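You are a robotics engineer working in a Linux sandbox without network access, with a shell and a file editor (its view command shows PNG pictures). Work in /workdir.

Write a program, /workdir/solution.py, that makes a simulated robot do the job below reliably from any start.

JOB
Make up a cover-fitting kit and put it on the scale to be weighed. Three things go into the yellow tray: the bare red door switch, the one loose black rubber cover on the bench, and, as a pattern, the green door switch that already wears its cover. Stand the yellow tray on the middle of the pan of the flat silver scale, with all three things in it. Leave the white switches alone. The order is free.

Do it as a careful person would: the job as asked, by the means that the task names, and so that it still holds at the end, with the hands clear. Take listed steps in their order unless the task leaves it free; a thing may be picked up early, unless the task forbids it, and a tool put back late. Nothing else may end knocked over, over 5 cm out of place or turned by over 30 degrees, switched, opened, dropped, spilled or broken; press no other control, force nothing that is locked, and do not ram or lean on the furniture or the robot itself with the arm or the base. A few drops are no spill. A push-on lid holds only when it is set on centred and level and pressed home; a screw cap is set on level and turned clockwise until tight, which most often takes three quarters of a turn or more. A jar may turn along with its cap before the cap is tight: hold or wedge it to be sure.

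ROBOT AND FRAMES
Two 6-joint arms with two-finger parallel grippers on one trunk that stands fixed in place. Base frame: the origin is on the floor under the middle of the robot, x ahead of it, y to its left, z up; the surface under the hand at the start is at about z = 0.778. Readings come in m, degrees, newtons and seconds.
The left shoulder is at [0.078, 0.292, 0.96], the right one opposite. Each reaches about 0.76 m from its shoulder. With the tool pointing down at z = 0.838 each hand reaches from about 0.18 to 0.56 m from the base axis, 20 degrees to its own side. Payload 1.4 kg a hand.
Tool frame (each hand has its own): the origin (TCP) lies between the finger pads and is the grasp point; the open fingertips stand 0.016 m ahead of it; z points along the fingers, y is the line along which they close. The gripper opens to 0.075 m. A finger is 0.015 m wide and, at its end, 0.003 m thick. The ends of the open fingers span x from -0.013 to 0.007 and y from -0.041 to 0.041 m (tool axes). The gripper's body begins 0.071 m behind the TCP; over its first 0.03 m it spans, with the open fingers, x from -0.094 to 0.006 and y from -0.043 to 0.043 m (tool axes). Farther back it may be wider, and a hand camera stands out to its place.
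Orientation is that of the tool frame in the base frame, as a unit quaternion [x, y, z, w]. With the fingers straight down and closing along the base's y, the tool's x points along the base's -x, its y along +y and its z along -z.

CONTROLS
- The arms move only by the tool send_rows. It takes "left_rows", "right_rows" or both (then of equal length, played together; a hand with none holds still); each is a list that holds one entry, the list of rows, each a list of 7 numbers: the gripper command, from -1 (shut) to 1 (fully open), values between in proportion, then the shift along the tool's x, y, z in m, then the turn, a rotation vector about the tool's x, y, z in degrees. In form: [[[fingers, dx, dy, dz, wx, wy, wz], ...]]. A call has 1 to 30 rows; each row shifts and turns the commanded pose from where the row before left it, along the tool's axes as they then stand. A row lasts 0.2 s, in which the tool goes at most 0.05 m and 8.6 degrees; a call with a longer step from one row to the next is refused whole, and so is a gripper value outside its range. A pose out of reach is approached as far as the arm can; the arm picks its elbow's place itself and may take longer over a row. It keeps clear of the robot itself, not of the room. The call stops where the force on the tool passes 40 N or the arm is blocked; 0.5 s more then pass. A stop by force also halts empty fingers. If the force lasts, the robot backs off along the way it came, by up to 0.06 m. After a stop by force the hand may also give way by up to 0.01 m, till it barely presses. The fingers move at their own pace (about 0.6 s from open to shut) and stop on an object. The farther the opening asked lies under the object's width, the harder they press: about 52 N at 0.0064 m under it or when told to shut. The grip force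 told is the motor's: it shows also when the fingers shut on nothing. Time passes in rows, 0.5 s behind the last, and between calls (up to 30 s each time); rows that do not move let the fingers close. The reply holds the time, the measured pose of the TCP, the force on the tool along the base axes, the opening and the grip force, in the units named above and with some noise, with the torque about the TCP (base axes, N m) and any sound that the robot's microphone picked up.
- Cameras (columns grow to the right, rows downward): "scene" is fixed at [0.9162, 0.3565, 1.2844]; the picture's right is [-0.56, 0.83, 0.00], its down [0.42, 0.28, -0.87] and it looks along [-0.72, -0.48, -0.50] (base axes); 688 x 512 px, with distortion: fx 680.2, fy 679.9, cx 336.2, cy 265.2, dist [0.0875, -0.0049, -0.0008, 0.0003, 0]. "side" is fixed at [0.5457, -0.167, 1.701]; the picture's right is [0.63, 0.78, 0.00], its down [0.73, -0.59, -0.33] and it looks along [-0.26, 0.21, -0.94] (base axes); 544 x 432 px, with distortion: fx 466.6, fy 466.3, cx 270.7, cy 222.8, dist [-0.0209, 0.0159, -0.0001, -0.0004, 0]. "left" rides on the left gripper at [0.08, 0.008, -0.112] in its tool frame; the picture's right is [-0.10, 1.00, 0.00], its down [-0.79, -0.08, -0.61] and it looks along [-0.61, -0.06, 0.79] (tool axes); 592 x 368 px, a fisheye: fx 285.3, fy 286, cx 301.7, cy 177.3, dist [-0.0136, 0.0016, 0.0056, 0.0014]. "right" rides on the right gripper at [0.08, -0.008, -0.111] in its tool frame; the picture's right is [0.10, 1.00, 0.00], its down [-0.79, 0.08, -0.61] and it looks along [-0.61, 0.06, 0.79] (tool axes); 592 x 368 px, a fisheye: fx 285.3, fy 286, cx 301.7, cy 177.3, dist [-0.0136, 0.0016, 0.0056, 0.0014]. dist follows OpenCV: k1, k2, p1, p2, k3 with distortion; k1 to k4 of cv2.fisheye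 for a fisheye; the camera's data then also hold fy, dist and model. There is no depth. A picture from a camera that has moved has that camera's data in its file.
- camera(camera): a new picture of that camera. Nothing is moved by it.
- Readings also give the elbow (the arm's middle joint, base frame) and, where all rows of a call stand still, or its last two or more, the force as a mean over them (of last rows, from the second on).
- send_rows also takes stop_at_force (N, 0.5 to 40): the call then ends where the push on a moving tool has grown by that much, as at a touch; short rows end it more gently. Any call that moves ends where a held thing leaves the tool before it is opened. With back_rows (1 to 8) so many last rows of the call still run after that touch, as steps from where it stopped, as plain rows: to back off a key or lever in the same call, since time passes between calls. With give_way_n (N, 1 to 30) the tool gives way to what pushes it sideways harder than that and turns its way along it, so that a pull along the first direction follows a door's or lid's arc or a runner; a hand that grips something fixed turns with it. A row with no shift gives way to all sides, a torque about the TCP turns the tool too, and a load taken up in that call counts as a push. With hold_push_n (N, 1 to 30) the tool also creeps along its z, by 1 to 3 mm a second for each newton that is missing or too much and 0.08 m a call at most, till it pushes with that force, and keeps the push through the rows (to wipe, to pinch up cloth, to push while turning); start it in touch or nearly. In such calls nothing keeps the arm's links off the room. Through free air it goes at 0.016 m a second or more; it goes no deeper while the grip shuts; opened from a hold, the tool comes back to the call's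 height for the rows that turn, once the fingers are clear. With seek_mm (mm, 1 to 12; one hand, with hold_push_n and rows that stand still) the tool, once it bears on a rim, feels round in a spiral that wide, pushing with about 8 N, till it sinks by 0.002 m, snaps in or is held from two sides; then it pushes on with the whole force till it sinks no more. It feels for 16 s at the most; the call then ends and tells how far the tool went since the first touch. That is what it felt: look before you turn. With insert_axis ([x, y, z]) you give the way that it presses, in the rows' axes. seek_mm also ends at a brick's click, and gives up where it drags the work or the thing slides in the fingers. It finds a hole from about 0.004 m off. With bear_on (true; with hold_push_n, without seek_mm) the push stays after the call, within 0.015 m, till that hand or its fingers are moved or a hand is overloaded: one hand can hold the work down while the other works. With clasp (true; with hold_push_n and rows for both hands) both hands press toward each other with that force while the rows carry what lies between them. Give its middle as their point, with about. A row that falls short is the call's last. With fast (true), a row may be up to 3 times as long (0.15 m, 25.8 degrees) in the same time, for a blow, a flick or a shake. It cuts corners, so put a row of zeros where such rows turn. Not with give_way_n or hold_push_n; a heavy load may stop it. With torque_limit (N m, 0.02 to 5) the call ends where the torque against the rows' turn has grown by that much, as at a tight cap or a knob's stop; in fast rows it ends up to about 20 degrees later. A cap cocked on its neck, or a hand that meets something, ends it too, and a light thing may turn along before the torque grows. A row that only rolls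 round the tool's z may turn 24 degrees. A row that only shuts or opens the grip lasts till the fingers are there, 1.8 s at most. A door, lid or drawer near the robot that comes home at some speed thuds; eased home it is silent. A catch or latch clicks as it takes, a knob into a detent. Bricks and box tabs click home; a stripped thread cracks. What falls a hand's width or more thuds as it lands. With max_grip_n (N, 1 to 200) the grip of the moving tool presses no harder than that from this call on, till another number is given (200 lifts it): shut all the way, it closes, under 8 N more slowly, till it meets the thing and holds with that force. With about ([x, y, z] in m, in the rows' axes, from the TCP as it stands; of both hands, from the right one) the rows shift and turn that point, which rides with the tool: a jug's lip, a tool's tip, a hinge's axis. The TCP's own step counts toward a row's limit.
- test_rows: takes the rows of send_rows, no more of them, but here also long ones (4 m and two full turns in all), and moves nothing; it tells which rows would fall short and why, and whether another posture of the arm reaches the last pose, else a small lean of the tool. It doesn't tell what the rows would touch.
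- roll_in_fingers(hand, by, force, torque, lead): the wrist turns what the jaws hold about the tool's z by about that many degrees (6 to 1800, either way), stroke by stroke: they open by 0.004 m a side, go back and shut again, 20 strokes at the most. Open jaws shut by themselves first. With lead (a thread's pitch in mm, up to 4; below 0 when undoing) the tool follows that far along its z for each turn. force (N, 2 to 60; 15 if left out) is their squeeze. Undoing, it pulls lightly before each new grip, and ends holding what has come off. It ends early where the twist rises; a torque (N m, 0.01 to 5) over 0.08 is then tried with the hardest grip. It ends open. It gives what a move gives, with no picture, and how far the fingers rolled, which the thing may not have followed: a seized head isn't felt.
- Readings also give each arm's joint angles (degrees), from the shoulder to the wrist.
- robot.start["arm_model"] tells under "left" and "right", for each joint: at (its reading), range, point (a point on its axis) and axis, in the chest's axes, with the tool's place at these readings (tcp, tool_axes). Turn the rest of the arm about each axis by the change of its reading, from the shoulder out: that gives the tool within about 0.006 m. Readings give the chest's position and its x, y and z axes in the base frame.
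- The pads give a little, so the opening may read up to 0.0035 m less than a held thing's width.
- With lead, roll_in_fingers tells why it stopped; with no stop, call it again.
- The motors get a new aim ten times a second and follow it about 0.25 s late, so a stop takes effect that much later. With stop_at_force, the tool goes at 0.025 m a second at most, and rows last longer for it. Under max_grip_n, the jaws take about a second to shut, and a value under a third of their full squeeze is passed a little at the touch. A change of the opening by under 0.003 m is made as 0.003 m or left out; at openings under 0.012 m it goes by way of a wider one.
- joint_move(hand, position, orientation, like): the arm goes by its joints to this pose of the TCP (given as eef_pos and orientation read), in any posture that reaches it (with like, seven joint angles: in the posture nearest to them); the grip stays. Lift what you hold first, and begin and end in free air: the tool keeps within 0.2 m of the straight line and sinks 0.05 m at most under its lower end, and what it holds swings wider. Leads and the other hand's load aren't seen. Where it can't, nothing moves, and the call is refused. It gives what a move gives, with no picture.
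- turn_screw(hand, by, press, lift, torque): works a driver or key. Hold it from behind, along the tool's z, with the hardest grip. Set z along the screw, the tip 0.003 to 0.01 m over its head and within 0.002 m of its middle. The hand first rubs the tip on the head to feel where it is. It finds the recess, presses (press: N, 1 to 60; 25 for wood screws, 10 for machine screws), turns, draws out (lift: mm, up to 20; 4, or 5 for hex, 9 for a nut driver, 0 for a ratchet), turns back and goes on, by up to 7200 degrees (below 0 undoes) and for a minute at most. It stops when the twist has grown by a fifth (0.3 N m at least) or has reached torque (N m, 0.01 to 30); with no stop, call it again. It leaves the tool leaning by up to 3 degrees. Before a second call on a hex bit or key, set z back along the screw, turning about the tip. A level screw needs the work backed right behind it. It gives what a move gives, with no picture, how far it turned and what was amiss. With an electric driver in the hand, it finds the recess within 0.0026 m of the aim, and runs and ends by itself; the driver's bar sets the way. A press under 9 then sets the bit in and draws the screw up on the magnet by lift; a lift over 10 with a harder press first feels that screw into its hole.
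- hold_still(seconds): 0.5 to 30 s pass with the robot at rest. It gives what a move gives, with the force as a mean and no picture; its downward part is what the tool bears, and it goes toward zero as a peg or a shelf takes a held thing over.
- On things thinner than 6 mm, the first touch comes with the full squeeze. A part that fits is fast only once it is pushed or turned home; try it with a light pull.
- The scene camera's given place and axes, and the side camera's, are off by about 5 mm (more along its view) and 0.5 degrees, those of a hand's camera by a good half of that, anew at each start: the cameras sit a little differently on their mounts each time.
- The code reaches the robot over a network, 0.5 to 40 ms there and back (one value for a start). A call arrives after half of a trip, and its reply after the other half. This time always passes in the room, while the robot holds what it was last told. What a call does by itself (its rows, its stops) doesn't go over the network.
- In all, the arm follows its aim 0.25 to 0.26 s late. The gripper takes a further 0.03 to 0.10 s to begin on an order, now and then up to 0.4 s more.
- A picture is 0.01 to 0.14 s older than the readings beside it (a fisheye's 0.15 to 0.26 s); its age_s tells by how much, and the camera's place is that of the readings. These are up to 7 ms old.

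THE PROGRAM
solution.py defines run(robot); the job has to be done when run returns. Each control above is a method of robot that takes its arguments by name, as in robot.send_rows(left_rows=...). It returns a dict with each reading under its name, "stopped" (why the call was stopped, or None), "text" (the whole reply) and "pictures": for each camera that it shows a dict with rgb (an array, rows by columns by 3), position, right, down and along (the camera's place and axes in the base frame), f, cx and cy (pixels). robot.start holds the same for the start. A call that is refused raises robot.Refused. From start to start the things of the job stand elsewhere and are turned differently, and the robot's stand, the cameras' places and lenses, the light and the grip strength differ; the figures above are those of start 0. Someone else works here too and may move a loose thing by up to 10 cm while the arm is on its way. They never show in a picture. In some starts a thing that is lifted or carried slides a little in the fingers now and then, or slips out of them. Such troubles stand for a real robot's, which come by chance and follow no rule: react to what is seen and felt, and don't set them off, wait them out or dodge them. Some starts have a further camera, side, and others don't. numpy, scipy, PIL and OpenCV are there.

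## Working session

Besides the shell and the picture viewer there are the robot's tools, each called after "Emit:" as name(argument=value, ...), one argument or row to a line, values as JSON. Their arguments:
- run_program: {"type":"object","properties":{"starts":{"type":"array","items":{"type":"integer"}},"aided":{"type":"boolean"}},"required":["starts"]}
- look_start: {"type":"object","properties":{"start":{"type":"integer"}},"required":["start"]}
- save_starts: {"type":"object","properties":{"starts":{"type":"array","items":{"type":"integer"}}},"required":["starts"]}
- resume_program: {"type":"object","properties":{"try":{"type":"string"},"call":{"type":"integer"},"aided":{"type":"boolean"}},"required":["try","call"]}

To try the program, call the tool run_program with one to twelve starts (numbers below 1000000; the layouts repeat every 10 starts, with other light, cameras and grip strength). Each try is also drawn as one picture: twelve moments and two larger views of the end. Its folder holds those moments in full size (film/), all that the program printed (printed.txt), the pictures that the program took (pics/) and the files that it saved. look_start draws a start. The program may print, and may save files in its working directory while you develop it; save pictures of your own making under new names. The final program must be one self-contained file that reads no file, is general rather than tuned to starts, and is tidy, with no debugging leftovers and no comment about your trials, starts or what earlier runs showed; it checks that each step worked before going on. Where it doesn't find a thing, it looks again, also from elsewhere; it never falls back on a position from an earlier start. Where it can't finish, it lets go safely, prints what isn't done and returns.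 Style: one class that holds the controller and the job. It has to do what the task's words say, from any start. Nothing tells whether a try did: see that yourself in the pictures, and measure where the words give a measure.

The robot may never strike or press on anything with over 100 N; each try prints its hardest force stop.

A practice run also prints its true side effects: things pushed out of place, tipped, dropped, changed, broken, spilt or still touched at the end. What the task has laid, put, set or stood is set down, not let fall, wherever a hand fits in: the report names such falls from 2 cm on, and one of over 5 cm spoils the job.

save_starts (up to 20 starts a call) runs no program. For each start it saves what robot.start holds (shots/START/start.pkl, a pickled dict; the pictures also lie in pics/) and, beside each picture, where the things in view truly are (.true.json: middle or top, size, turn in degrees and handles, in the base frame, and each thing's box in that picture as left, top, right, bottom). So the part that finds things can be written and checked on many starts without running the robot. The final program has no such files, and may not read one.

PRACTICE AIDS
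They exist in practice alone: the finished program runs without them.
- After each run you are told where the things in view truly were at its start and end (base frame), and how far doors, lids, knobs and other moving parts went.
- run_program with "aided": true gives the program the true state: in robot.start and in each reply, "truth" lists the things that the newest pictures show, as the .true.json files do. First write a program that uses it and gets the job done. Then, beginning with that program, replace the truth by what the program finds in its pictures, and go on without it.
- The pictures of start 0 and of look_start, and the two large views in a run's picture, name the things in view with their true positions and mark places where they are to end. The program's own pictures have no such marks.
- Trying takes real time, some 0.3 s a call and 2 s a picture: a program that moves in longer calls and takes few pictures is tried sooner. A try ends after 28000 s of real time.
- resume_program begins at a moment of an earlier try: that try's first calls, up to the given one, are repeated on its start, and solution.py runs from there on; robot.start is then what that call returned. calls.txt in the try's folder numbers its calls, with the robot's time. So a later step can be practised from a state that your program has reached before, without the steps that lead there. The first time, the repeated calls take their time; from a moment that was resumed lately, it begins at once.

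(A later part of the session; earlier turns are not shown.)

```bash
cd /workdir && cat src/c_see.py
```

```text
    # ------------------------------------------------------------------------ looking

    def photo(self, hand):
        picture = self.robot.camera(camera=hand)["pictures"][hand]
        view = SimpleNamespace(hand=hand, picture=picture, angles=self.joints(hand),
                               read=self.read_pose(hand), opening=self.reading[f"{hand}_opening"],
                               error=np.eye(4))
        return self.develop(view)

    def develop(self, view):
        """Works out where a picture was taken from and which colours it shows."""
        arm = self.arms[view.hand]
        view.camera = self.true_pose(view.hand, view.angles, view.read) @ arm.mount @ view.error
        view.clear = clear_pixels(view.picture, arm.mount, view.opening, 3)
        view.colours = colour_maps(view.picture["rgb"], arm.white)
        view.tray_rays = tray_edge_rays(view)
        return view

    def look_at(self, hand, xy, yaw, distance, tilt=-15, sideways=0):
        """A picture of a spot on the bench, as steeply from above as the arm can manage from the
        given tilt on; None if there is no such place."""
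        options = np.array(list(product(np.arange(tilt, 45, 4), (0.7, 0.8, 0.9, 1, 1.1, 1.2))))
        rotations = tool_rotation(yaw, options[:, 0], sideways)
        sight = np.array([-0.39, 0, 0.92])   # passes the fingers, high in the picture
        back = self.arms[hand].mount[:3, 3] + distance * options[:, 1:] * sight
        poses = make_pose(np.r_[xy, self.bench] - np.einsum("nij,nj->ni", rotations, back), rotations)
        lowest = transform(poses, hand_points(FULL_OPENING))[..., 2].min(1)
        usable = self.inverse(hand, poses)[1] & (lowest > self.bench + 0.09) & (poses[:, 0, 3] > 0.21)
        if not usable.any():
            return None
        self.use(hand)
        self.rise(hand)
        cost = options[:, 0] + 60 * np.abs(1 - options[:, 1])
        self.go(hand, poses[np.argmin(np.where(usable, cost, np.inf))], 0.03, straight=False, stride=0.04)
        return self.photo(hand)

    def tour(self, hand, stops):
        """Pictures from stops: (x and y from the middle, yaw, distance, tilt, sideways tilt), as
        for the left hand."""
        side = SIDES[hand]
        views = [self.look_at(hand, MIDDLE + (x, side * y), side * yaw, distance, tilt, side * sideways)
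                 for x, y, yaw, distance, tilt, sideways in stops]
        return [view for view in views if view]

    # ------------------------------------------------------------------------ calibration

    def finger_marks(self, hand, views):
        """The fingertips and the fingers' outer corners: tool points, their pixels, and which
        pixel coordinates tell something."""
        picture, mount = views[0].picture, self.arms[hand].mount
        backlit = np.percentile([view.picture["rgb"].max(2) for view in views], 75, axis=0)
        backlit = np.pad(backlit, 60, mode="edge").astype(np.uint8)
        points, pixels, told = [], [], []
        for side, is_tip in product((-1, 1), (True, False)):
            y, z = (0.0025, 0.016) if is_tip else (0.026, -0.062)
            point = np.array([FINGER_FRONT, side * (views[0].opening / 2 + y), z])
            pixel, centre = project(picture, mount, np.array([point, point * [1, 0, 1]]))
            outward = (0, -1) if is_tip else (np.sign(pixel[0] - centre[0]), 0)
            left, top = np.round(pixel).astype(int) - 30
            window = cv2.resize(backlit[top + 60:top + 120, left + 60:left + 120], None, fx=4, fy=4)
            dark = cv2.threshold(window, 0, 1, cv2.THRESH_BINARY_INV | cv2.THRESH_OTSU)[1]
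            _, labels, stats, _ = cv2.connectedComponentsWithStats(dark)
            finger = np.argwhere(labels == 1 + np.argmax(stats[1:, cv2.CC_STAT_AREA]))[:, ::-1]
            end = finger[finger @ outward >= (finger @ outward).max() - 3].mean(0)
            points.append(point)
            pixels.append((end + 0.5) / 4 - 0.5 + (left, top))
            told.append((True, is_tip))
        return np.array(points), np.array(pixels), np.array(told)

    def match_features(self, views):
        """Rays to the same spots of the room in pairs of views: both indices and both rays."""
        sift, matcher, found, matches = cv2.SIFT_create(contrastThreshold=0.02), cv2.BFMatcher(), [], []
        for view in views:
            mask = clear_pixels(view.picture, self.arms[view.hand].mount, view.opening, 14)
            keys, descriptors = sift.detectAndCompute(
                cv2.cvtColor(view.picture["rgb"], cv2.COLOR_RGB2GRAY), np.uint8(mask))
            pixels = np.array([key.pt for key in keys]).reshape(-1, 2) - 0.25
            found.append((pixel_rays(view.picture, pixels), descriptors))
        for (i, (rays_a, a)), (j, (rays_b, b)) in combinations(enumerate(found), 2):
            if min(len(rays_a), len(rays_b)) < 2:
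                continue
            back = [m.trainIdx for m in matcher.match(b, a)]
            pairs = [m for m, second in matcher.knnMatch(a, b, k=2)
                     if m.distance < 0.75 * second.distance and back[m.trainIdx] == m.queryIdx]
            matches += [(i, j, rays_a[m.queryIdx], rays_b[m.trainIdx])
                        for m in sorted(pairs, key=lambda m: m.distance)[:50]]
        return [np.array(column) for column in zip(*matches)]

    def bench_white(self, views):
        """The colour of the pale bench top in one camera."""
        grid = area_grid()[::4, ::4] + (0, 0, self.bench)
        colours = np.vstack([
            sample(view.picture["rgb"], pixels)[sample(view.clear, pixels) > 0.99].astype(float)
            for view in views for pixels in [project(view.picture, view.camera, grid)]])
        pale = colours[np.ptp(colours, axis=1) < 0.25 * colours.max(1)]
        level = pale.sum(1)
        return np.median(pale[(level >= np.percentile(level, 45)) & (level <= np.percentile(level, 85))], 0)

    def calibrate(self, views):
        """Finds the errors of the arms' joints, bases and cameras, and a small one of each view's
        own, with which all views agree about the room, the fingers and the tray. Tells whether
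        they do."""
        own = {hand: [k for k, view in enumerate(views) if view.hand == hand] for hand in SIDES}
        angles, reads = np.array([v.angles for v in views]), np.array([v.read for v in views])
        marks = {hand: self.finger_marks(hand, [views[k] for k in own[hand]]) for hand in SIDES}
        first, second, rays_a, rays_b = self.match_features(views)
        # The unknowns come in rows of six: each arm's offsets, base and mount, the tray, the views.
        sigma = np.array([[0.015, 0.025, 0.025, 0.05, 0.05, 0.07], [0.004] * 3 + [0.006] * 3,
                          [0.004] * 3 + [0.003] * 3] * 2 + [[1, 1, 0.0005, 0.008, 0.008, 1]]
                         + [[0.001] * 3 + [0.003] * 3] * len(views))

        def apply(x):
            rows = np.r_[x, np.zeros(sigma.size - len(x))].reshape(-1, 6)
            poses, cameras = make_pose(rows[:, :3], turn(rows[:, 3:])), np.empty_like(reads)
            for k, (hand, arm) in enumerate(self.arms.items()):
                shoulder = make_pose(arm.points[0])
                arm.offsets, arm.mount = rows[3 * k], arm.given_mount @ poses[3 * k + 2]
                arm.base = shoulder @ poses[3 * k + 1] @ np.linalg.inv(shoulder)
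                cameras[own[hand]] = self.true_pose(hand, angles[own[hand]], reads[own[hand]]) @ arm.mount
            return cameras @ poses[7:], poses[6], poses[7:]

        def misfits(x, owners, rays):
            cameras, tray, _ = apply(x)
            a = np.einsum("nij,nj->ni", cameras[first, :3, :3], rays_a)
            b = np.einsum("nij,nj->ni", cameras[second, :3, :3], rays_b)
            base = cameras[first, :3, 3] - cameras[second, :3, 3]
            normal_a, normal_b = np.cross(base, a), np.cross(base, b)
            room = 1000 * (normal_a * b).sum(1) / np.sqrt((normal_a ** 2 + normal_b ** 2).sum(1) + 1e-8)
            fingers = [(project(views[own[hand][0]].picture, self.arms[hand].mount, points) - pixels)[told]
                       for hand, (points, pixels, told) in marks.items()]
            outline = tray_misfit(tray, cameras[owners, :3, 3],
                                  np.einsum("nij,nj->ni", cameras[owners, :3, :3], rays))
            return np.concatenate([room, *fingers, outline])

        def solve(x, scales, seen=()):
            owners = np.array([k for k in seen for _ in views[k].tray_rays[::3]], int)
            rays = np.vstack([np.zeros((0, 3))] + [views[k].tray_rays[::3] for k in seen])
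            weights = np.r_[np.full(len(first), 0.1 if len(x) > 42 else len(views) / len(first)),
                            np.ones(12), np.full(len(owners), 0.1)]
            expected = np.where(np.arange(len(x)) // 6 == 6, x, 0)
            x = robust_fit(lambda x: misfits(x, owners, rays), x, sigma.flat[:len(x)], scales, weights, expected)
            for view, error in zip(views, apply(x)[2]):
                view.error = error
                self.develop(view)
            return x, np.mean(np.abs(misfits(x, owners, rays)[:len(first)]) < 4)

        x, _ = solve(np.zeros(42), (100, 60, 30, 15, 8, 6))
        for hand, arm in self.arms.items():
            arm.white = self.bench_white([views[k] for k in own[hand]])
        x, agreeing = solve(np.r_[x, np.zeros(6 * len(views))], (8, 5, 3, 3, 3))
        tray, seen = None, []
        for start in range(0, len(views) - 2, 3):   # the tray may have been moved on the way
            pose = self.fit_tray(views[start:start + 4])
            if pose is not None and lean(pose) < 4:
                agree = [k for k, view in enumerate(views) if self.tray_share(pose, [view], 15) > 0.6]
                if len(agree) > len(seen):
                    tray, seen = pose, agree
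        note('calibration', None if tray is None else tray[:3, 3], seen, agreeing)
        if len(seen) >= 3:
            if abs(tray[2, 3] - self.bench) > 0.015:
                self.bench = tray[2, 3]
            x[36:42] = *tray[:2, 3], self.bench + 0.001, 0, 0, heading(tray)
            x, agreeing = solve(x, (20, 10, 5, 3, 3), seen)
        return agreeing > 0.35

    # ------------------------------------------------------------------------ finding things

    @staticmethod
    def tray_rays(views):
        return (np.vstack([np.tile(v.camera[:3, 3], (len(v.tray_rays), 1)) for v in views]),
                np.vstack([v.tray_rays @ v.camera[:3, :3].T for v in views]))

    def tray_share(self, tray, views, limit=12):
        """The share of the outline seen in these views that a tray at this pose accounts for."""
        origins, rays = self.tray_rays(views)
        return np.mean(np.abs(tray_misfit(tray, origins, rays)) < limit) if len(rays) > 20 else 0.0

    def fit_tray(self, views, guess=None, loose=False):
        """The tray's pose from its outline, or None. It is taken to stand level, on the bench or on
        the scale or as high as the guess, unless the outline says otherwise or it is loose in a hand."""
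        origins, rays = self.tray_rays(views)
        if len(rays) < 30:
            return None
        every = slice(None, None, 1 + len(rays) // 500)
        origins, rays = origins[every], rays[every]

        def refine(start, sigma, scales):
            def moved(x):
                return make_pose(start[:3, 3] + x[:3], turn(x[3:]) @ start[:3, :3])
            return moved(robust_fit(lambda x: tray_misfit(moved(x), origins, rays), np.zeros(6), sigma,
                                    scales, min(0.02, 3 / len(rays))))

        hits = origins + rays * ((self.bench + 0.03 - origins[:, 2]) / rays[:, 2])[:, None]
        x, y = np.percentile(hits[:, :2], (5, 95), axis=0).mean(0)
        starts = [upright(x, y, self.bench + z, yaw)
                  for yaw, z in product(np.radians([0, 45, 90, 135]), (0, SCALE.height))]
        for starts in ([guess], starts)[guess is None:2 - loose]:
            fits = [refine(start, (0.1, 0.1, 1e-3, 1e-3, 1e-3, 1), (200, 100, 50, 25, 15, 10)) for start in starts]
            tray = max(fits, key=lambda pose: self.tray_share(pose, views))
            for give in (0.003, 0.02)[loose:]:
                fit = refine(tray, (0.05, 0.05, give, 4 * give, 4 * give, 0.3), (60, 30, 15, 10, 6, 5, 5, 5))
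                if self.tray_share(fit, views) > (0.65 if give < 0.01 else 0.5):
                    return fit
        return None

    def visible(self, view, points):
        """Pixels of a grid of points, and how far neither the hand nor the tray hides each."""
        pixels = project(view.picture, view.camera, points)
        clear = sample(view.clear, pixels)
        if self.tray is not None:
            near = footprint_distance(points, self.tray, TRAY) < 0.12
            rays = points[near] - view.camera[:3, 3]
            low = np.clip(points[near][:, 2].mean() - self.tray[2, 3], 0.012, 0.03) if near.any() else 0
            distances = wall_distances(self.tray, view.camera[:3, 3],
                                       rays / np.linalg.norm(rays, axis=-1, keepdims=True), low)[0]
            clear[near] *= (distances.min(-1) > 0.002) | (distances.max(-1) < -0.004)
        return pixels, clear

    def find_scale(self, views):
        """The scale's pose from the edges of its top, x away from its button, or None."""
        grid = area_grid() + (0, 0, self.bench + SCALE.height)
        edges, cover = np.zeros(grid.shape[:2] + (2,), np.float32), np.zeros(grid.shape[:2], np.float32)
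        for view in views:
            pixels, clear = self.visible(view, grid)
            clear *= sample(view.colours["yellow"], pixels) < 0.1
            clear = cv2.erode(clear, np.ones((3, 3)))
            top = cv2.GaussianBlur(np.log(sample(view.picture["rgb"], pixels) + np.float32(20)), (0, 0), 0.7)
            along_x, along_y = np.gradient(top, axis=(0, 1))
            doubled = np.stack([(along_x ** 2 - along_y ** 2).sum(-1), 2 * (along_x * along_y).sum(-1)], -1)
            edges += doubled * (clear / (np.hypot(doubled[..., 0], doubled[..., 1]) + 0.006))[..., None]
            cover += clear
        layers = np.dstack([edges / np.maximum(cover, 1)[..., None], np.minimum(cover, 1)])

        def cells(x, y, yaw, points):
            return ((points @ turn([0, 0, yaw])[:2, :2].T + (x, y) - grid[0, 0, :2]) / CELL)[..., ::-1]

        def across(values, yaw):
            return values[..., 0] * np.cos(2 * yaw) + values[..., 1] * np.sin(2 * yaw)

        def merit(strengths, shares):
            """All four sides have to show; a side that is mostly hidden counts as a faint one."""
            return np.prod((np.maximum(strengths, 0) + 0.03) / (np.asarray(shares) + 0.12), 0) ** 0.25

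        straight = np.linspace(-1, 1, 40)[:, None] * (SCALE.half - SCALE.corner)
        sides = np.array([straight * (0, 1) + (sign * SCALE.half[0], 0) for sign in (-1, 1)]
                         + [straight * (1, 0) + (0, sign * SCALE.half[1]) for sign in (-1, 1)])

        def cost(x):
            values = sample(layers, cells(*x, sides)).mean(1)
            return -merit(across(values, x[2]) * (1, 1, -1, -1), values[:, 2])

        wide, guesses = cv2.GaussianBlur(layers, (0, 0), 1.0), []
        square = np.stack(np.meshgrid(*[np.arange(-0.45, 0.45, 2 * CELL)] * 2, indexing="ij"), -1)
        steps, lengths = np.round(SCALE.half / (2 * CELL)).astype(int), np.int32((SCALE.half - SCALE.corner) / CELL)
        for yaw in np.radians(np.arange(0, 180, 3)):
            turned = sample(wide, cells(*MIDDLE, yaw, square))
            ends, flanks = cv2.blur(turned, (lengths[1], 1)), cv2.blur(turned, (1, lengths[0]))
            values = np.array([np.roll(ends, steps[0], 0), np.roll(ends, -steps[0], 0),
                               np.roll(flanks, steps[1], 1), np.roll(flanks, -steps[1], 1)])
            merits = merit(across(values, yaw) * np.reshape([1, 1, -1, -1], (4, 1, 1)), values[..., 2])
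            best = np.unravel_index(np.argmax(merits), merits.shape)
            guesses.append((merits[best], *(MIDDLE + turn([0, 0, yaw])[:2, :2] @ square[best]), yaw))
        fits = [minimize(cost, x, method="Nelder-Mead", options={
            "initial_simplex": np.vstack([x, x + np.diag([0.003, 0.003, 0.03])]), "xatol": 2e-4, "fatol": 1e-3})
            for x in np.array(sorted(guesses)[-5:])[:, 1:]]
        best = min(fits, key=lambda fit: fit.fun)
        x, y, yaw = best.x
        ways = [upright(x, y, self.bench, yaw + flip) for flip in (0, np.pi)]
        return self.find_button(views, ways) if -best.fun > 0.3 else None

    def find_button(self, views, guesses):
        """Of some guesses at the scale's pose, the one near which its dark button shows best, shifted
        to fit the button; None if it shows near none."""
        offsets = (np.indices((61, 61, 1))[..., 0].transpose(1, 2, 0) - (30, 30, 0)) * 0.001
        best, darkest = None, 0.07
        for guess in guesses:
            grid, darkness, cover = transform(guess, offsets + np.r_[SCALE.button, SCALE.height]), 0, 0
            for view in views:
                pixels, clear = self.visible(view, grid)
                light = np.log(sample(view.picture["rgb"], pixels).mean(-1) + 20)
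                sight = view.camera[:3, 3] - grid[30, 30]
                clear = cv2.erode(clear, np.ones((23, 23))) * (sight[2] / np.linalg.norm(sight)) ** 12   # steep is best
                darkness = darkness + clear * (cv2.blur(light, (29, 29)) - cv2.GaussianBlur(light, (0, 0), 5))
                cover = cover + clear
            darkness = (darkness / (cover + 0.03))[14:-14, 14:-14]
            cell = np.unravel_index(np.argmax(darkness), darkness.shape)
            note("   button", darkness[cell], cell)
            if darkness[cell] > darkest and 0 < min(cell) and max(cell) < len(darkness) - 1:
                best, darkest = guess @ make_pose(offsets[14:-14, 14:-14][cell]), darkness[cell]
        return best

    def support(self, points):
        """Height of what a small thing at each of these places lies on."""
        heights = np.full(points.shape[:-1], self.bench)
        if self.scale is not None:
            heights[footprint_distance(points, self.scale, SCALE) < 0] += SCALE.height
        if self.tray is not None:
            heights[footprint_distance(points, self.tray, TRAY) < 0] = self.tray[2, 3] + TRAY.floor
        return heights

    def blobs(self, views, colour):
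        """Places on the bench where the views agree on a patch of this colour, of about a small
        thing's size."""
        grid = area_grid()
        grid[..., 2] = self.support(grid) + 0.008
        votes = off_bench = cover = 0
        for view in views:
            pixels, clear = self.visible(view, grid)
            votes, cover = votes + clear * sample(view.colours[colour], pixels), cover + clear
            off_bench = off_bench + clear * sample(view.colours["black"] + view.colours["green"], pixels)
        mask = np.uint8(votes > np.maximum(0.55 * cover, 0.7))
        for operation in (cv2.MORPH_CLOSE, cv2.MORPH_OPEN):
            mask = cv2.morphologyEx(mask, operation, np.ones((3, 3)))
        count, labels = cv2.connectedComponents(mask)
        places = []
        for patch in (np.uint8(labels == label) for label in range(1, count)):
            around = cv2.dilate(patch, np.ones((25, 25))) > cv2.dilate(patch, np.ones((9, 9)))
            if not 60e-6 < patch.sum() * CELL ** 2 < 4500e-6 or off_bench[around].sum() > 0.5 * cover[around].sum():
                continue
            cells = np.argwhere(patch)
            centres = [cells.mean(0)]
            if np.ptp(cells @ np.linalg.svd(cells - centres[0], False)[2][0]) * CELL > 0.056 \
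                    or len(cells) * CELL ** 2 > 1400e-6:   # may be two things side by side
                centres += list(cv2.kmeans(np.float32(cells), 2, None, (cv2.TERM_CRITERIA_MAX_ITER, 20, 0),
                                           3, cv2.KMEANS_PP_CENTERS)[2])
            places += [grid[tuple(np.round(centre).astype(int))] for centre in centres]
        return places

    def close_up(self, view, place, colours):
        """A square cut from a view, as if the camera had been aimed at the place."""
        size, pitch = 112, 0.0008
        origin = view.camera[:3, 3]
        distance = np.linalg.norm(place - origin)
        along = (place - origin) / distance
        right = np.cross(along, view.camera[:3, 1])
        right /= np.linalg.norm(right)
        axes = np.array([right, np.cross(along, right), along])
        offsets = (np.indices((size, size))[::-1].transpose(1, 2, 0) - (size - 1) / 2) * pitch
        pixels, clear = self.visible(view, place + offsets @ axes[:2])
        inner = slice(size // 4, -size // 4)
        return SimpleNamespace(origin=origin, axes=axes, focal=distance / pitch, size=size, clear=clear,
                               worth=clear[inner, inner].mean() ** 4 * -along[2] / distance,
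                               colours={c: sample(view.colours[c], pixels) for c in colours})

    def close_ups(self, views, place, colours):
        """The few that show a place best."""
        cuts = sorted((self.close_up(view, place, colours) for view in views), key=lambda cut: -cut.worth)
        return [cut for cut in cuts[:4] if cut.worth > 0.25 * cuts[0].worth]

    @staticmethod
    def draw(cut, parts, pose):
        """For each colour, where the parts of a thing at this pose show in a close-up."""
        colours = list(cut.colours)
        labels = np.zeros((cut.size, cut.size), np.uint8)
        rotation, shift = cut.axes @ pose[:3, :3], cut.axes @ (pose[:3, 3] - cut.origin)
        for colour, points in parts if rotation[:, 2] @ shift < 0 else parts[::-1]:
            local = points @ rotation.T + shift
            pixels = np.int32(16 * (cut.focal * local[:, :2] / local[:, 2:] + (cut.size - 1) / 2))
            cv2.fillConvexPoly(labels, cv2.convexHull(pixels), colours.index(colour) + 1 if colour else 0, shift=4)
        return {colour: (labels == k + 1).astype(np.float32) for k, colour in enumerate(colours)}

    def fit_thing(self, model, views, place, before=None):
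        """The resting pose near a place that best explains the views, and how well (0 to 1). Low
        poses are favoured, and so is the way it lay before."""
        colours = sorted({colour for colour, _ in model.parts if colour})
        cuts = self.close_ups(views, place, colours)
        if not cuts:
            return None, 0.0
        floor = float(self.support(place))
        for cut in cuts:
            cut.gains = {c: cut.clear * (cut.colours[c] + sum(cut.colours.values()) - 1) for c in colours}

        def resting(rest, x):
            rotation = turn([0, 0, x[2]]) @ rest
            position = np.r_[x[:2] - (rotation @ model.centre)[:2], floor - (model.points @ rotation[2]).min()]
            return make_pose(position, rotation)

        def favour(pose):
            same = before is not None and pose_gap(pose, before)[1] < 25
            return 1 + 0.1 * same - 8 * (pose[2, 3] + pose[2, :3] @ model.balance - floor)

        def rough(rest, yaw):
            pose = resting(rest, np.r_[place[:2], yaw])
            return favour(pose) * sum(
                sum(cv2.matchTemplate(cut.gains[c], drawn[10:-10, 10:-10], cv2.TM_CCORR)
                    for c, drawn in self.draw(cut, model.parts, pose).items()).max() for cut in cuts)

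        def cost(x, rest):
            pose = resting(rest, x)
            stray = 1e5 * max(0.0, np.hypot(*(x[:2] - place[:2])) - 0.018)
            return stray - sum(np.vdot(cut.gains[c], drawn) for cut in cuts
                               for c, drawn in self.draw(cut, model.parts, pose).items())

        guesses = sorted(product(model.rests, np.radians(np.arange(0, 360, 15))), key=lambda g: -rough(*g))
        fits = []
        for rest, yaw in guesses[:6]:
            x = np.r_[place[:2], yaw]
            fit = minimize(cost, x, args=(rest,), method="Nelder-Mead", options={
                "initial_simplex": np.vstack([x, x + np.diag([0.004, 0.004, 0.15])]), "maxfev": 90})
            fits.append((fit.fun * favour(resting(rest, fit.x)), resting(rest, fit.x)))
        pose = min(fits, key=lambda fit: fit[0])[1]
        overlap, shown = np.zeros((2, 2)), np.zeros(2)
        for cut in cuts:
            masks = self.draw(cut, model.parts, pose)
            whole = sum(masks.values())
            around = cv2.dilate(whole, np.ones((13, 13))) * cut.clear
            shown += [(whole * cut.clear).sum(), whole.sum()]
            for k, pair in enumerate([(whole, np.minimum(sum(cut.colours.values()), 1)),
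                                      (masks[model.colour], cut.colours[model.colour])]):
                overlap[k] += [(np.minimum(*pair) * around).sum(), (np.maximum(*pair) * around).sum()]
        outline, main = overlap[:, 0] / (overlap[:, 1] + 1)
        return pose, min(outline, main + 0.15) * min(1, 1.6 * shown[0] / (shown[1] + 1))

    def is_worn(self, views, cover):
        """Whether a cover at this pose sits on the green switch, or has a white one showing behind it."""
        for place in self.blobs(views, "green"):
            if np.hypot(*(place[:2] - cover[:2, 3])) < 0.04:
                pose, match = self.fit_thing(MODELS["green switch"], views, place)
                if match > 0.5 and pose_gap(pose @ make_pose((0, 0, 0.017)), cover)[0] < 0.016:
                    return True
        votes = []
        for cut in self.close_ups(views, cover[:3, 3], ("black", "pale")):
            beside = cv2.dilate(self.draw(cut, MODELS["rubber cover"].parts, cover)["black"], np.ones((9, 9))) > 0
            rim = cv2.erode(cut.clear, np.ones((5, 5)), borderValue=0) < 0.5
            labels = cv2.connectedComponents(np.uint8(cut.colours["pale"] > 0.5))[1]
            patches = set(labels[beside]) - set(labels[rim]) - {0}
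            votes.append(any((labels == patch).sum() > 60 for patch in patches))
        return 2 * sum(votes) >= len(votes)

    def find(self, name, views, within=np.inf):
        """The pose of a small thing in these views, anywhere or within a distance of where it was
        last seen; None if it isn't there."""
        model, before, found = MODELS[name], self.things.get(name), []
        for place in self.blobs(views, model.colour):
            if before is None or np.hypot(*(place[:2] - before[:2, 3])) < within:
                pose, match = self.fit_thing(model, views, place, before)
                unmoved = match > 0.5 and before is not None and pose_gap(pose, before)[0] < 0.012
                note("   fit", name, place, round(match, 2), unmoved, None if pose is None else (pose[:3, 3], round(np.degrees(heading(pose))), round(lean(pose))))
                if unmoved or match > 0.63:
                    found.append((match - 0.1 * (name == "rubber cover" and lean(pose) > 45), unmoved, pose))
        for _, unmoved, pose in sorted(found, key=lambda fit: -fit[0]):
            if unmoved or name != "rubber cover" or not self.is_worn(views, pose):
                return pose
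        return None
```

```bash
cd /workdir && cat src/d_job.py; cat dev_tail.py build.py ed.py
```

```text
    # ------------------------------------------------------------------------ keeping track

    def in_tray(self, name):
        pose = self.things.get(name)
        if pose is None or self.tray is None:
            return False
        inside = footprint_distance(transform(pose, MODELS[name].points), self.tray, TRAY) < 0.003
        return inside.mean() > 0.9

    def pan(self):
        return self.scale @ make_pose((SCALE.pan, 0, SCALE.height))

    def tray_on_pan(self, within=CENTRED):
        if self.tray is None or self.scale is None:
            return False
        off = self.tray[:3, 3] - self.pan()[:3, 3]
        return np.hypot(*off[:2]) < within and abs(off[2]) < 0.008 and lean(self.tray) < 4

    def set_tray(self, pose):
        """Notes the tray's pose, and gives how far it lies from the last one. What is in it moves along."""
        if self.tray is None:
            self.tray = pose
            return np.inf
        if pose[:3, 0] @ self.tray[:3, 0] < 0:
            pose = pose @ upright(0, 0, 0, np.pi)
        for name in filter(self.in_tray, MODELS):
            self.things[name] = pose @ np.linalg.inv(self.tray) @ self.things[name]
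        corners = block(-TRAY.half[0], TRAY.half[0], TRAY.half[1], 0, TRAY.height)
        moved = np.linalg.norm((transform(pose, corners) - transform(self.tray, corners))[:, :2], axis=1).max()
        self.tray = pose
        return moved

    def take_stock(self, views, names, within=np.inf):
        """Updates the tray, the scale and the named things from new views."""
        tray = None
        for recent in (views[-4:], views, views[:4]):
            tray = self.fit_tray(recent, self.tray) if tray is None and recent else tray
        if tray is None:
            self.tray = None
        else:
            self.set_tray(tray)
        scale = None if self.scale is None else self.find_button(views, [self.scale])
        scale = self.find_scale(views) if scale is None else scale
        self.scale = self.scale if scale is None else scale
        for name in names:
            self.things[name] = self.find(name, views, within)
        note("stock", *[(k, None if p is None else (p[:3, 3], round(np.degrees(heading(p))), round(lean(p), 1))) for k, p in [("tray", tray), ("scale", scale), *self.things.items()]])

    def survey(self, stops, calibrate=False):
        """Looks over the whole bench with both hands."""
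        views = [view for hand in SIDES for view in self.tour(hand, stops)]
        if calibrate and not self.calibrate(views):
            views += [view for hand in SIDES for view in self.tour(hand, WIDE_SURVEY)]
            if not self.calibrate(views):
                raise RuntimeError("the hand cameras' views do not agree")
        self.take_stock(views, [name for name in MODELS if not self.in_tray(name)])
        ours = [pose[:2, 3] for pose in self.things.values() if pose is not None]
        self.clutter = [place for place in self.blobs(views, "black")
                        if all(np.hypot(*(place[:2] - xy)) > 0.03 for xy in ours)]

    def inspect(self):
        """Looks into the tray from several sides, and ends with the hand drawn well back."""
        xy = (self.pan() if self.tray is None else self.tray)[:2, 3]
        hand = "left" if xy[1] > 0 else "right"
        radial = np.degrees(np.arctan2(*(xy - self.arms[hand].points[0, :2])[::-1]))
        for _ in range(3):
            views = [self.look_at(hand, xy + (ahead, 0), radial + swing, distance, tilt)
                     for ahead, swing, distance, tilt in INSPECTION]
            views = [view for view in views if view]
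            if not views:
                raise RuntimeError("the tray cannot be looked at")
            tray = self.fit_tray(views, self.tray)
            note("inspect", tray is not None and [round(self.tray_share(tray, [view], 20), 2) for view in views], self.pose(hand)[:3, 3])
            if tray is not None and all(self.tray_share(tray, [view], 20) > 0.6 for view in (views[0], views[-1])):
                break   # otherwise it was moved between the views
        self.take_stock(views, list(filter(self.in_tray, MODELS)), within=0.2)

    # ------------------------------------------------------------------------ planning

    def clearance(self, points, floor, without=()):
        """How far each set of points keeps from all that stands up from a floor of this height."""
        solids = [(upright(*place[:2], self.bench, 0), CLUTTER) for place in self.clutter]
        solids += [footprint(transform(pose, MODELS[name].points)) for name, pose in self.things.items()
                   if pose is not None and name not in without]
        solids += [(pose, shape) for name, pose, shape in (("scale", self.scale, SCALE), ("tray", self.tray, TRAY))
                   if pose is not None and name not in without]
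        gaps = np.full(points.shape[:-2], 0.03)
        bounds = points[..., :2].reshape(-1, 2).T
        middle, spread = (bounds.max(1) + bounds.min(1)) / 2, np.hypot(*np.ptp(bounds, axis=1)) / 2
        for pose, shape in solids:
            if pose[2, 3] + shape.height > floor + 0.004 and footprint_distance(middle, pose, shape) < spread:
                beside = footprint_distance(points, pose, shape)
                if shape is TRAY:
                    beside = np.abs(beside + 0.002) - 0.002
                above = (points - pose[:3, 3]) @ pose[:3, 2] - shape.height
                gaps = np.minimum(gaps, np.maximum(beside, above).min(-1))
        return gaps

    def strain(self, hand, poses, lift, back=0.0):
        """The drawback of stretching the arm to each pose, also when lifted or drawn back from
        there; infinite where that is out of reach."""
        angles, fine = self.inverse(hand, poses)
        elbow = angles[:, 2]
        for others in (raised(poses, lift), poses @ make_pose((0, 0, -back))):
            more, also_fine = self.inverse(hand, others, angles)
            fine, elbow = fine & also_fine, np.minimum(elbow, more[:, 2])
        return np.where(fine, 3 * ramp(np.degrees(elbow), 55, 30) ** 2, np.inf)

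    @staticmethod
    def crowding(gaps, wanted=0.012):
        """The drawback of passing this close to something."""
        return np.where(gaps > 0.001, 10 * (1 - np.minimum(gaps / wanted, 1)) ** 2, np.inf)

    def grasps(self, name, hands):
        """Ways to take a small thing, the best first."""
        model, pose, found = MODELS[name], self.things[name], []
        floor = float(self.support(transform(pose, model.balance[None])[0]))
        options = np.array(list(product((0, 180), (-12, 0, 12), range(-20, 41, 5))))
        for (axis, point, width, drawback), spare in product(model.grips, (0.026, 0.012)):
            line, opening = pose[:3, axis], min(FULL_OPENING, width + spare)
            if abs(line[2]) > 0.5:
                continue
            rotations = tool_rotation(np.degrees(np.arctan2(-line[0], line[1])) + options[:, 0] + options[:, 1],
                                      options[:, 2])
            poses = make_pose(transform(pose, np.array([point])) - rotations @ PAD, rotations)
            deeper = np.minimum(transform(poses, hand_points(opening))[..., 2].min(1) - floor, 0.006)
            poses[:, :3, 3] -= rotations[:, :, 2] * (deeper / rotations[:, 2, 2])[:, None]
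            swept = np.vstack([hand_points(opening), hand_points(opening) - (0, 0, 0.03), hand_points(width)])
            costs = (drawback + 100 * (0.026 - spare) + np.abs(options[:, 1]) / 8 + ((options[:, 2] - 5) / 18) ** 2
                     + self.crowding(self.clearance(transform(poses, swept), floor, [name])))
            found += [SimpleNamespace(hand=hand, pose=pose, opening=opening, width=width, cost=cost)
                      for hand in hands for pose, cost in zip(poses, costs + self.strain(hand, poses, 0.04, 0.075))
                      if cost < np.inf]
        return sorted(found, key=lambda grasp: grasp.cost)

    def slots(self, name):
        """Places on the tray's floor, and for each how much of the room for other things it wastes."""
        slots = transform(self.tray, np.array(list(product(
            np.linspace(-0.06, 0.06, 17), np.linspace(-0.036, 0.036, 9), [TRAY.floor]))))
        others = [other for other in MODELS if other != name]
        free = -footprint_distance(slots, self.tray, TRAY)
        for other in filter(self.in_tray, others):
            free = np.minimum(free, footprint_distance(slots, *footprint(
                transform(self.things[other], MODELS[other].points))))
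        left = np.clip(np.linalg.norm(slots[:, None] - slots, axis=-1) - 0.024, 0, np.maximum(free, 0))
        room = np.mean(left ** 4, axis=1) ** 0.25 * (not all(map(self.in_tray, others)))
        return slots[free > 0.015], 400 * (room.max() - room[free > 0.015])

    def placing(self, name, grasp, held):
        """Where the hand lets go of a thing that it holds like this, and the drawback of that."""
        thing, (slots, waste) = transform(held, MODELS[name].points), self.slots(name)
        points = np.vstack([hand_points(min(FULL_OPENING, grasp.width + 0.012)), thing[ConvexHull(thing).vertices]])
        options = np.array(list(product(range(0, 360, 15), (-10, 0, 10))))
        squared = heading(self.tray) - np.arctan2(grasp.pose[1, 1], grasp.pose[0, 1])
        rotations = (turn(np.outer(squared + np.radians(options[:, 0]), [0, 0, 1])) @ grasp.pose[:3, :3]
                     @ turn(np.outer(np.radians(options[:, 1]), [0, 1, 0])))
        heights = rotations[:, 2] @ points.T
        poses = make_pose(slots[:, None] - rotations @ (thing.min(0) + thing.max(0)) / 2, rotations)
        poses[..., 2, 3] = slots[:, 2:] - heights.min(1) + 0.0045
        poses = poses.reshape(-1, 4, 4)
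        low = (heights - heights.min(1, keepdims=True)).min(0) < TRAY.height + 0.012
        costs = (np.abs(options[:, 1]) / 10 + 3 * (rotations[:, 2, 2] > -0.76) + waste[:, None]).ravel() + self.crowding(
            self.clearance(transform(poses, points[low]), self.tray[2, 3] + TRAY.floor, [name]), 0.009)
        order = np.argsort(costs)[:np.isfinite(costs).sum()]
        best, lowest = None, np.inf
        for first in range(0, len(order), 150):
            batch = order[first:first + 150]
            if costs[batch[0]] > lowest - 0.5:
                break
            totals = costs[batch] + self.strain(grasp.hand, poses[batch], 0.055)
            if totals.min() < lowest:
                best, lowest = poses[batch[np.argmin(totals)]], totals.min()
        return best, lowest

    def plan_fetch(self, name, hands):
        """The best way to take a small thing with which it can also be set down in the tray."""
        best, lowest, tried = None, np.inf, []
        for grasp in self.grasps(name, hands):
            if grasp.cost > lowest - 1 or len(tried) > (24 if best is None else 7):
                break
            if all(grasp.hand != other.hand or pose_gap(grasp.pose, other.pose)[1] > 14 for other in tried):
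                tried.append(grasp)
                cost = grasp.cost + self.placing(name, grasp, np.linalg.inv(grasp.pose) @ self.things[name])[1]
                if cost < lowest:
                    best, lowest = grasp, cost
        return best

    def plan_tray(self, hands):
        """The best way to pinch a wall of the tray with which it can also be stood on the pan."""
        options = np.array(list(product(range(0, 360, 90), (0, 180), (-0.025, 0, 0.025), range(-10, 31, 5))))
        walls = make_pose(rotation=turn(np.outer(np.radians(options[:, 0]), [0, 0, 1])))
        rotations = tool_rotation(options[:, 1], options[:, 3])
        spots = np.c_[options[:, 2], np.where(options[:, 0] % 180, *TRAY.half) - 0.0015,
                      np.full(len(options), TRAY.height - 0.016)]
        grips = walls @ make_pose(spots - rotations @ PAD, rotations)
        poses, opening, found = self.tray @ grips, 0.03, []
        costs = (60 * np.abs(options[:, 2]) + np.abs(options[:, 3]) / 15
                 + self.crowding(self.clearance(transform(poses, hand_points(opening)), self.bench, ["tray"])))
        for hand in hands:
            taking = costs + self.strain(hand, poses, 0.045, 0.07)
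            fine = np.flatnonzero(taking < np.inf)
            for end, skew in product((90, -90), (0, -12, 12, -24, 24) if len(fine) else ()):
                goal = self.pan() @ upright(0, 0, 0, np.radians(end + skew))
                totals = (taking[fine] + self.strain(hand, goal @ grips[fine], 0.04)
                          + abs(skew) / 8 + pose_gap(goal, self.tray)[1] / 60)
                found += [SimpleNamespace(hand=hand, pose=poses[k], opening=opening, goal=goal, cost=cost)
                          for k, cost in zip(fine, totals) if cost < np.inf]
        return min(found, key=lambda grasp: grasp.cost, default=None)

    # ------------------------------------------------------------------------ handling

    def approach(self, what, plan, look_again):
        """Brings the open fingers round a thing in stages, looking at it anew at each. plan gives
        a grasp for some hands; look_again tells from a view how far the thing lies from where it
        was thought to be."""
        hands = list(SIDES)
        for _ in range(4):
            grasp = plan(hands) or plan(list(SIDES))
            if grasp is None:
                raise RuntimeError(f"there is no way to take the {what}")
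            hand, hands = grasp.hand, [grasp.hand]
            note("grasp", what, hand, grasp.pose[:3, 3], grasp.pose[:3, 2], grasp.pose[:3, 1], round(grasp.cost, 1))
            self.use(hand)
            self.arms[hand].opening = FULL_OPENING
            over = grasp.pose @ make_pose((0, 0, -0.07))
            if pose_gap(self.pose(hand), over)[0] > 0.03 or pose_gap(self.pose(hand), over)[1] > 20:
                self.rise(hand)
                self.go(hand, self.lifted(hand, over), straight=False)
            self.go(hand, over, 0.005)
            grasp.pose, moved = look_again(self.photo(hand), grasp.pose)
            note("  moved", moved)
            if moved > 0.008:
                continue
            self.arms[hand].opening = grasp.opening
            self.go(hand, grasp.pose @ make_pose((0, 0, -0.037)), 0.004, stride=0.012)
            grasp.pose, moved = look_again(self.photo(hand), grasp.pose)
            note("  moved", moved)
            if moved > 0.008:
                continue
            left = self.lower(hand, grasp.pose, -grasp.pose[:3, 2])
            note("  left", left, (self.pose(hand) - grasp.pose)[:3, 3], self.reading[f"{hand}_ft_force"])
            if left > 0.004:
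                raise RuntimeError(f"the fingers met something on their way down to the {what}")
            return grasp
        raise RuntimeError(f"the {what} does not stay in one place")

    def lifted(self, hand, pose):
        """A pose at travelling height, as nearly over this one as the hand can get."""
        high = raised(pose, max(0.0, self.bench + CARRY_HEIGHT - transform(pose, hand_points(0))[:, 2].min()))
        inward = (self.arms[hand].points[0] - pose[:3, 3]) * [1, 1, 0]
        options = make_pose(np.outer(np.arange(0, 0.3, 0.01), inward)) @ high
        return options[np.argmax(self.inverse(hand, options)[1])]

    def release(self, hand):
        """Opens the fingers just enough and draws the hand up."""
        self.grip(hand, min(FULL_OPENING, self.reading[f"{hand}_opening"] + 0.014))
        self.load = None
        self.rise(hand)
        self.arms[hand].opening = FULL_OPENING

    def look_at_tray(self, view):
        """Refits the standing tray in one view, and gives how far it has moved."""
        tray = self.fit_tray([view], self.tray)
        if tray is None:
            raise RuntimeError("the tray is not where it was")
        return self.set_tray(tray)

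    def move_tray(self):
        def look_again(view, pose):
            before = self.tray
            moved = self.look_at_tray(view)
            return self.tray @ np.linalg.inv(before) @ pose, moved

        def follow():
            """The tray's pose in the hand, from a new picture."""
            expected = self.pose(hand) @ held
            seen = self.fit_tray([self.photo(hand)], expected, loose=True)
            note("  in hand", None if seen is None else ((seen - expected)[:3, 3], np.degrees(turn_vector(seen[:3, :3] @ expected[:3, :3].T))))
            if seen is None or seen[2, 3] < expected[2, 3] - 0.022:
                raise RuntimeError("the tray is not in the hand")
            self.set_tray(seen)
            return np.linalg.inv(self.pose(hand)) @ self.tray

        grasp = self.approach("tray", self.plan_tray, look_again)
        hand, height = grasp.hand, 0.024
        held = np.linalg.inv(grasp.pose) @ self.tray
        self.load = grasp
        note("  shut", self.grip(hand, 0, max_grip_n=FIRM_GRIP))
        lift = max(grasp.goal[2, 3], self.tray[2, 3]) + height - self.tray[2, 3]
        self.go(hand, raised(grasp.pose, lift), 0.006, stride=0.012)
        held = follow()
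        self.go(hand, raised(upright(*self.tray[:2, 3], grasp.goal[2, 3], heading(self.tray)), height)
                @ np.linalg.inv(held), 0.006)
        for _ in range(3):
            self.go(hand, raised(grasp.goal, height) @ np.linalg.inv(held), 0.003)
            held = follow()
            if pose_gap(self.tray, raised(grasp.goal, height))[0] < 0.004:
                break
        left = self.lower(hand, raised(grasp.goal, -0.002) @ np.linalg.inv(held))
        note("  left", left, self.reading[f"{hand}_ft_force"])
        self.set_tray(self.pose(hand) @ held)
        self.release(hand)

    def fetch(self, name):
        def look_again(view, pose):
            before, model = self.things[name], MODELS[name]
            seen = self.find(name, [view], 0.035)
            self.things[name] = seen = self.find(name, [view], 0.15) if seen is None else seen
            if seen is None:
                raise RuntimeError(f"the {name} is not where it was")
            moved = np.linalg.norm(transform(seen, model.points) - transform(before, model.points), axis=1).max()
            return seen @ np.linalg.inv(before) @ pose, moved

        grasp = self.approach(name, lambda hands: self.plan_fetch(name, hands), look_again)
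        hand = grasp.hand
        held = np.linalg.inv(self.pose(hand)) @ self.things[name]
        self.load, self.things[name] = grasp, None
        opening = self.grip(hand, 0, max_grip_n=SOFT_GRIP)
        note("  shut", opening, self.reading[f"{hand}_grip_force"])
        grasp.width = opening + 0.002
        if not self.rise(hand, CARRY_HEIGHT) or not self.holds(hand):
            raise RuntimeError(f"the {name} did not come up with the fingers")
        for _ in range(4):
            goal = self.placing(name, grasp, held)[0]
            if goal is None:
                raise RuntimeError(f"there is no room for the {name} in the tray")
            note("  place", goal[:3, 3], goal[:3, 2], goal[:3, 1])
            self.go(hand, self.lifted(hand, goal), 0.005, straight=False)
            before = self.tray
            moved = self.look_at_tray(self.photo(hand))
            note("  tray moved", moved, self.reading[f"{hand}_opening"])
            if moved < 0.008:
                break
        goal = upright(*(self.tray - before)[:2, 3], 0, 0) @ goal
        self.go(hand, raised(goal, 0.054), 0.004, stride=0.012)
        left = self.lower(hand, goal)
        note("  left", left, (self.pose(hand) - goal)[:3, 3], self.reading[f"{hand}_ft_force"], self.reading[f"{hand}_opening"])
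        if left > 0.015 or not self.holds(hand):
            raise RuntimeError(f"the {name} did not get down to the tray's floor")
        self.things[name] = self.pose(hand) @ held
        self.release(hand)

    def holds(self, hand):
        """Whether the shut fingers have a small thing between them."""
        return self.reading[f"{hand}_opening"] > 0.002

    def let_go(self):
        """Puts back whatever is in the hand and draws the hand clear."""
        hand, grasp = self.active, self.load
        if grasp is not None and (self.holds(hand) or hasattr(grasp, "goal")):
            try:
                self.rise(hand, CARRY_HEIGHT)
                self.go(hand, self.lifted(hand, grasp.pose), straight=False)
                self.lower(hand, grasp.pose)
            except RuntimeError as error:
                print(f"While putting back: {error}.")
                pose = self.pose(hand)
                self.lower(hand, raised(pose, grasp.pose[2, 3] - pose[2, 3]))
        if grasp is not None:
            self.release(hand)
        elif hand is not None:
            self.rise(hand)

    # ------------------------------------------------------------------------ the job

    def undone(self):
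        return ["tray"] * (not self.tray_on_pan()) + [name for name in MODELS if not self.in_tray(name)]

    def step(self, part):
        """Tries one part of the job, after looking for whatever it needs that is lost."""
        def lost():
            return self.tray is None or (self.scale if part == "tray" else self.things.get(part)) is None

        for stops in (SURVEY, WIDE_SURVEY):
            if lost():
                self.survey(stops)
        if lost():
            raise RuntimeError("not everything for it was found")
        if part == "tray" and not self.tray_on_pan():
            self.move_tray()
        elif part != "tray" and not self.in_tray(part):
            self.fetch(part)
        self.inspect()
        if part == "tray" and self.tray_on_pan() and not self.tray_on_pan(CENTRED / 2):
            self.move_tray()
            self.inspect()

    def work(self):
        self.survey(SURVEY, calibrate=True)
        attempts = dict.fromkeys(["tray", *MODELS], 0)
        failures = attempts.copy()
        while parts := [part for part in self.undone() if attempts[part] < 6]:
            part = min(parts, key=lambda part: failures[part] // 2)
            attempts[part] += 1
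            try:
                self.step(part)
            except (RuntimeError, self.robot.Refused) as error:
                print(f"Setback with the {part}: {error}.")
                note(f"Setback with the {part}: {error}.")
                failures[part] += 1
                self.let_go()
                self.survey(SURVEY)
                if not self.undone():
                    self.inspect()

    def run(self):
        def attempt(action, *arguments):
            try:
                action(*arguments)
            except (RuntimeError, self.robot.Refused) as error:
                print(f"Stopped: {error}.")

        attempt(self.work)
        attempt(self.let_go)
        if not self.undone():
            print("The tray stands on the middle of the pan with all three things in it.")
            return
        for hand in SIDES:
            attempt(self.park, hand)
        for part in self.undone():
            print("Not done: the tray is not on the middle of the pan." if part == "tray"
                  else f"Not done: the {part} is not in the tray.")


def run(robot):
    KitJob(robot).run()


# ---- development harness
import pickle, time, traceback
class Recorder:
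    def __init__(s, robot):
        s.robot, s.start, s.Refused, s.log = robot, robot.start, robot.Refused, []
    def __getattr__(s, name):
        def call(**kw):
            r = getattr(s.robot, name)(**kw)
            s.log.append((name, kw, r))
            return r
        return call
_notes = open("notes.txt", "w")
def note(*a):
    print(f"[{len(REC.log)}]", *a, file=_notes, flush=True)
main = globals().get('main', run)
def run(robot):
    global REC
    np.set_printoptions(precision=3, suppress=True, linewidth=200)
    REC = Recorder(robot)
    try:
        main(REC)
    except Exception:
        note(traceback.format_exc()); print(traceback.format_exc()[-600:])
    finally:
        pickle.dump(dict(start=robot.start, log=REC.log), open("log.pkl", "wb"))
import sys,os
src=''.join(open('/workdir/src/'+f).read() for f in sorted(os.listdir('/workdir/src')) if f[0] in 'abcd' and f.endswith('.py'))
for f in sys.argv[1:]: src+=open(f).read()
open('/workdir/solution.py','w').write(src)
def sub(p,*pairs):
    s=open(p).read()
    for a,b in pairs:
        assert s.count(a)==1,(s.count(a),a)
        s=s.replace(a,b)
    open(p,'w').write(s)
def between(p,a,b,new):
    s=open(p).read();i=s.index(a);k=s.index(b,i);open(p,'w').write(s[:i]+new+s[k:])
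A,B,C,D=('src/a_head.py','src/b_arms.py','src/c_see.py','src/d_job.py')
```

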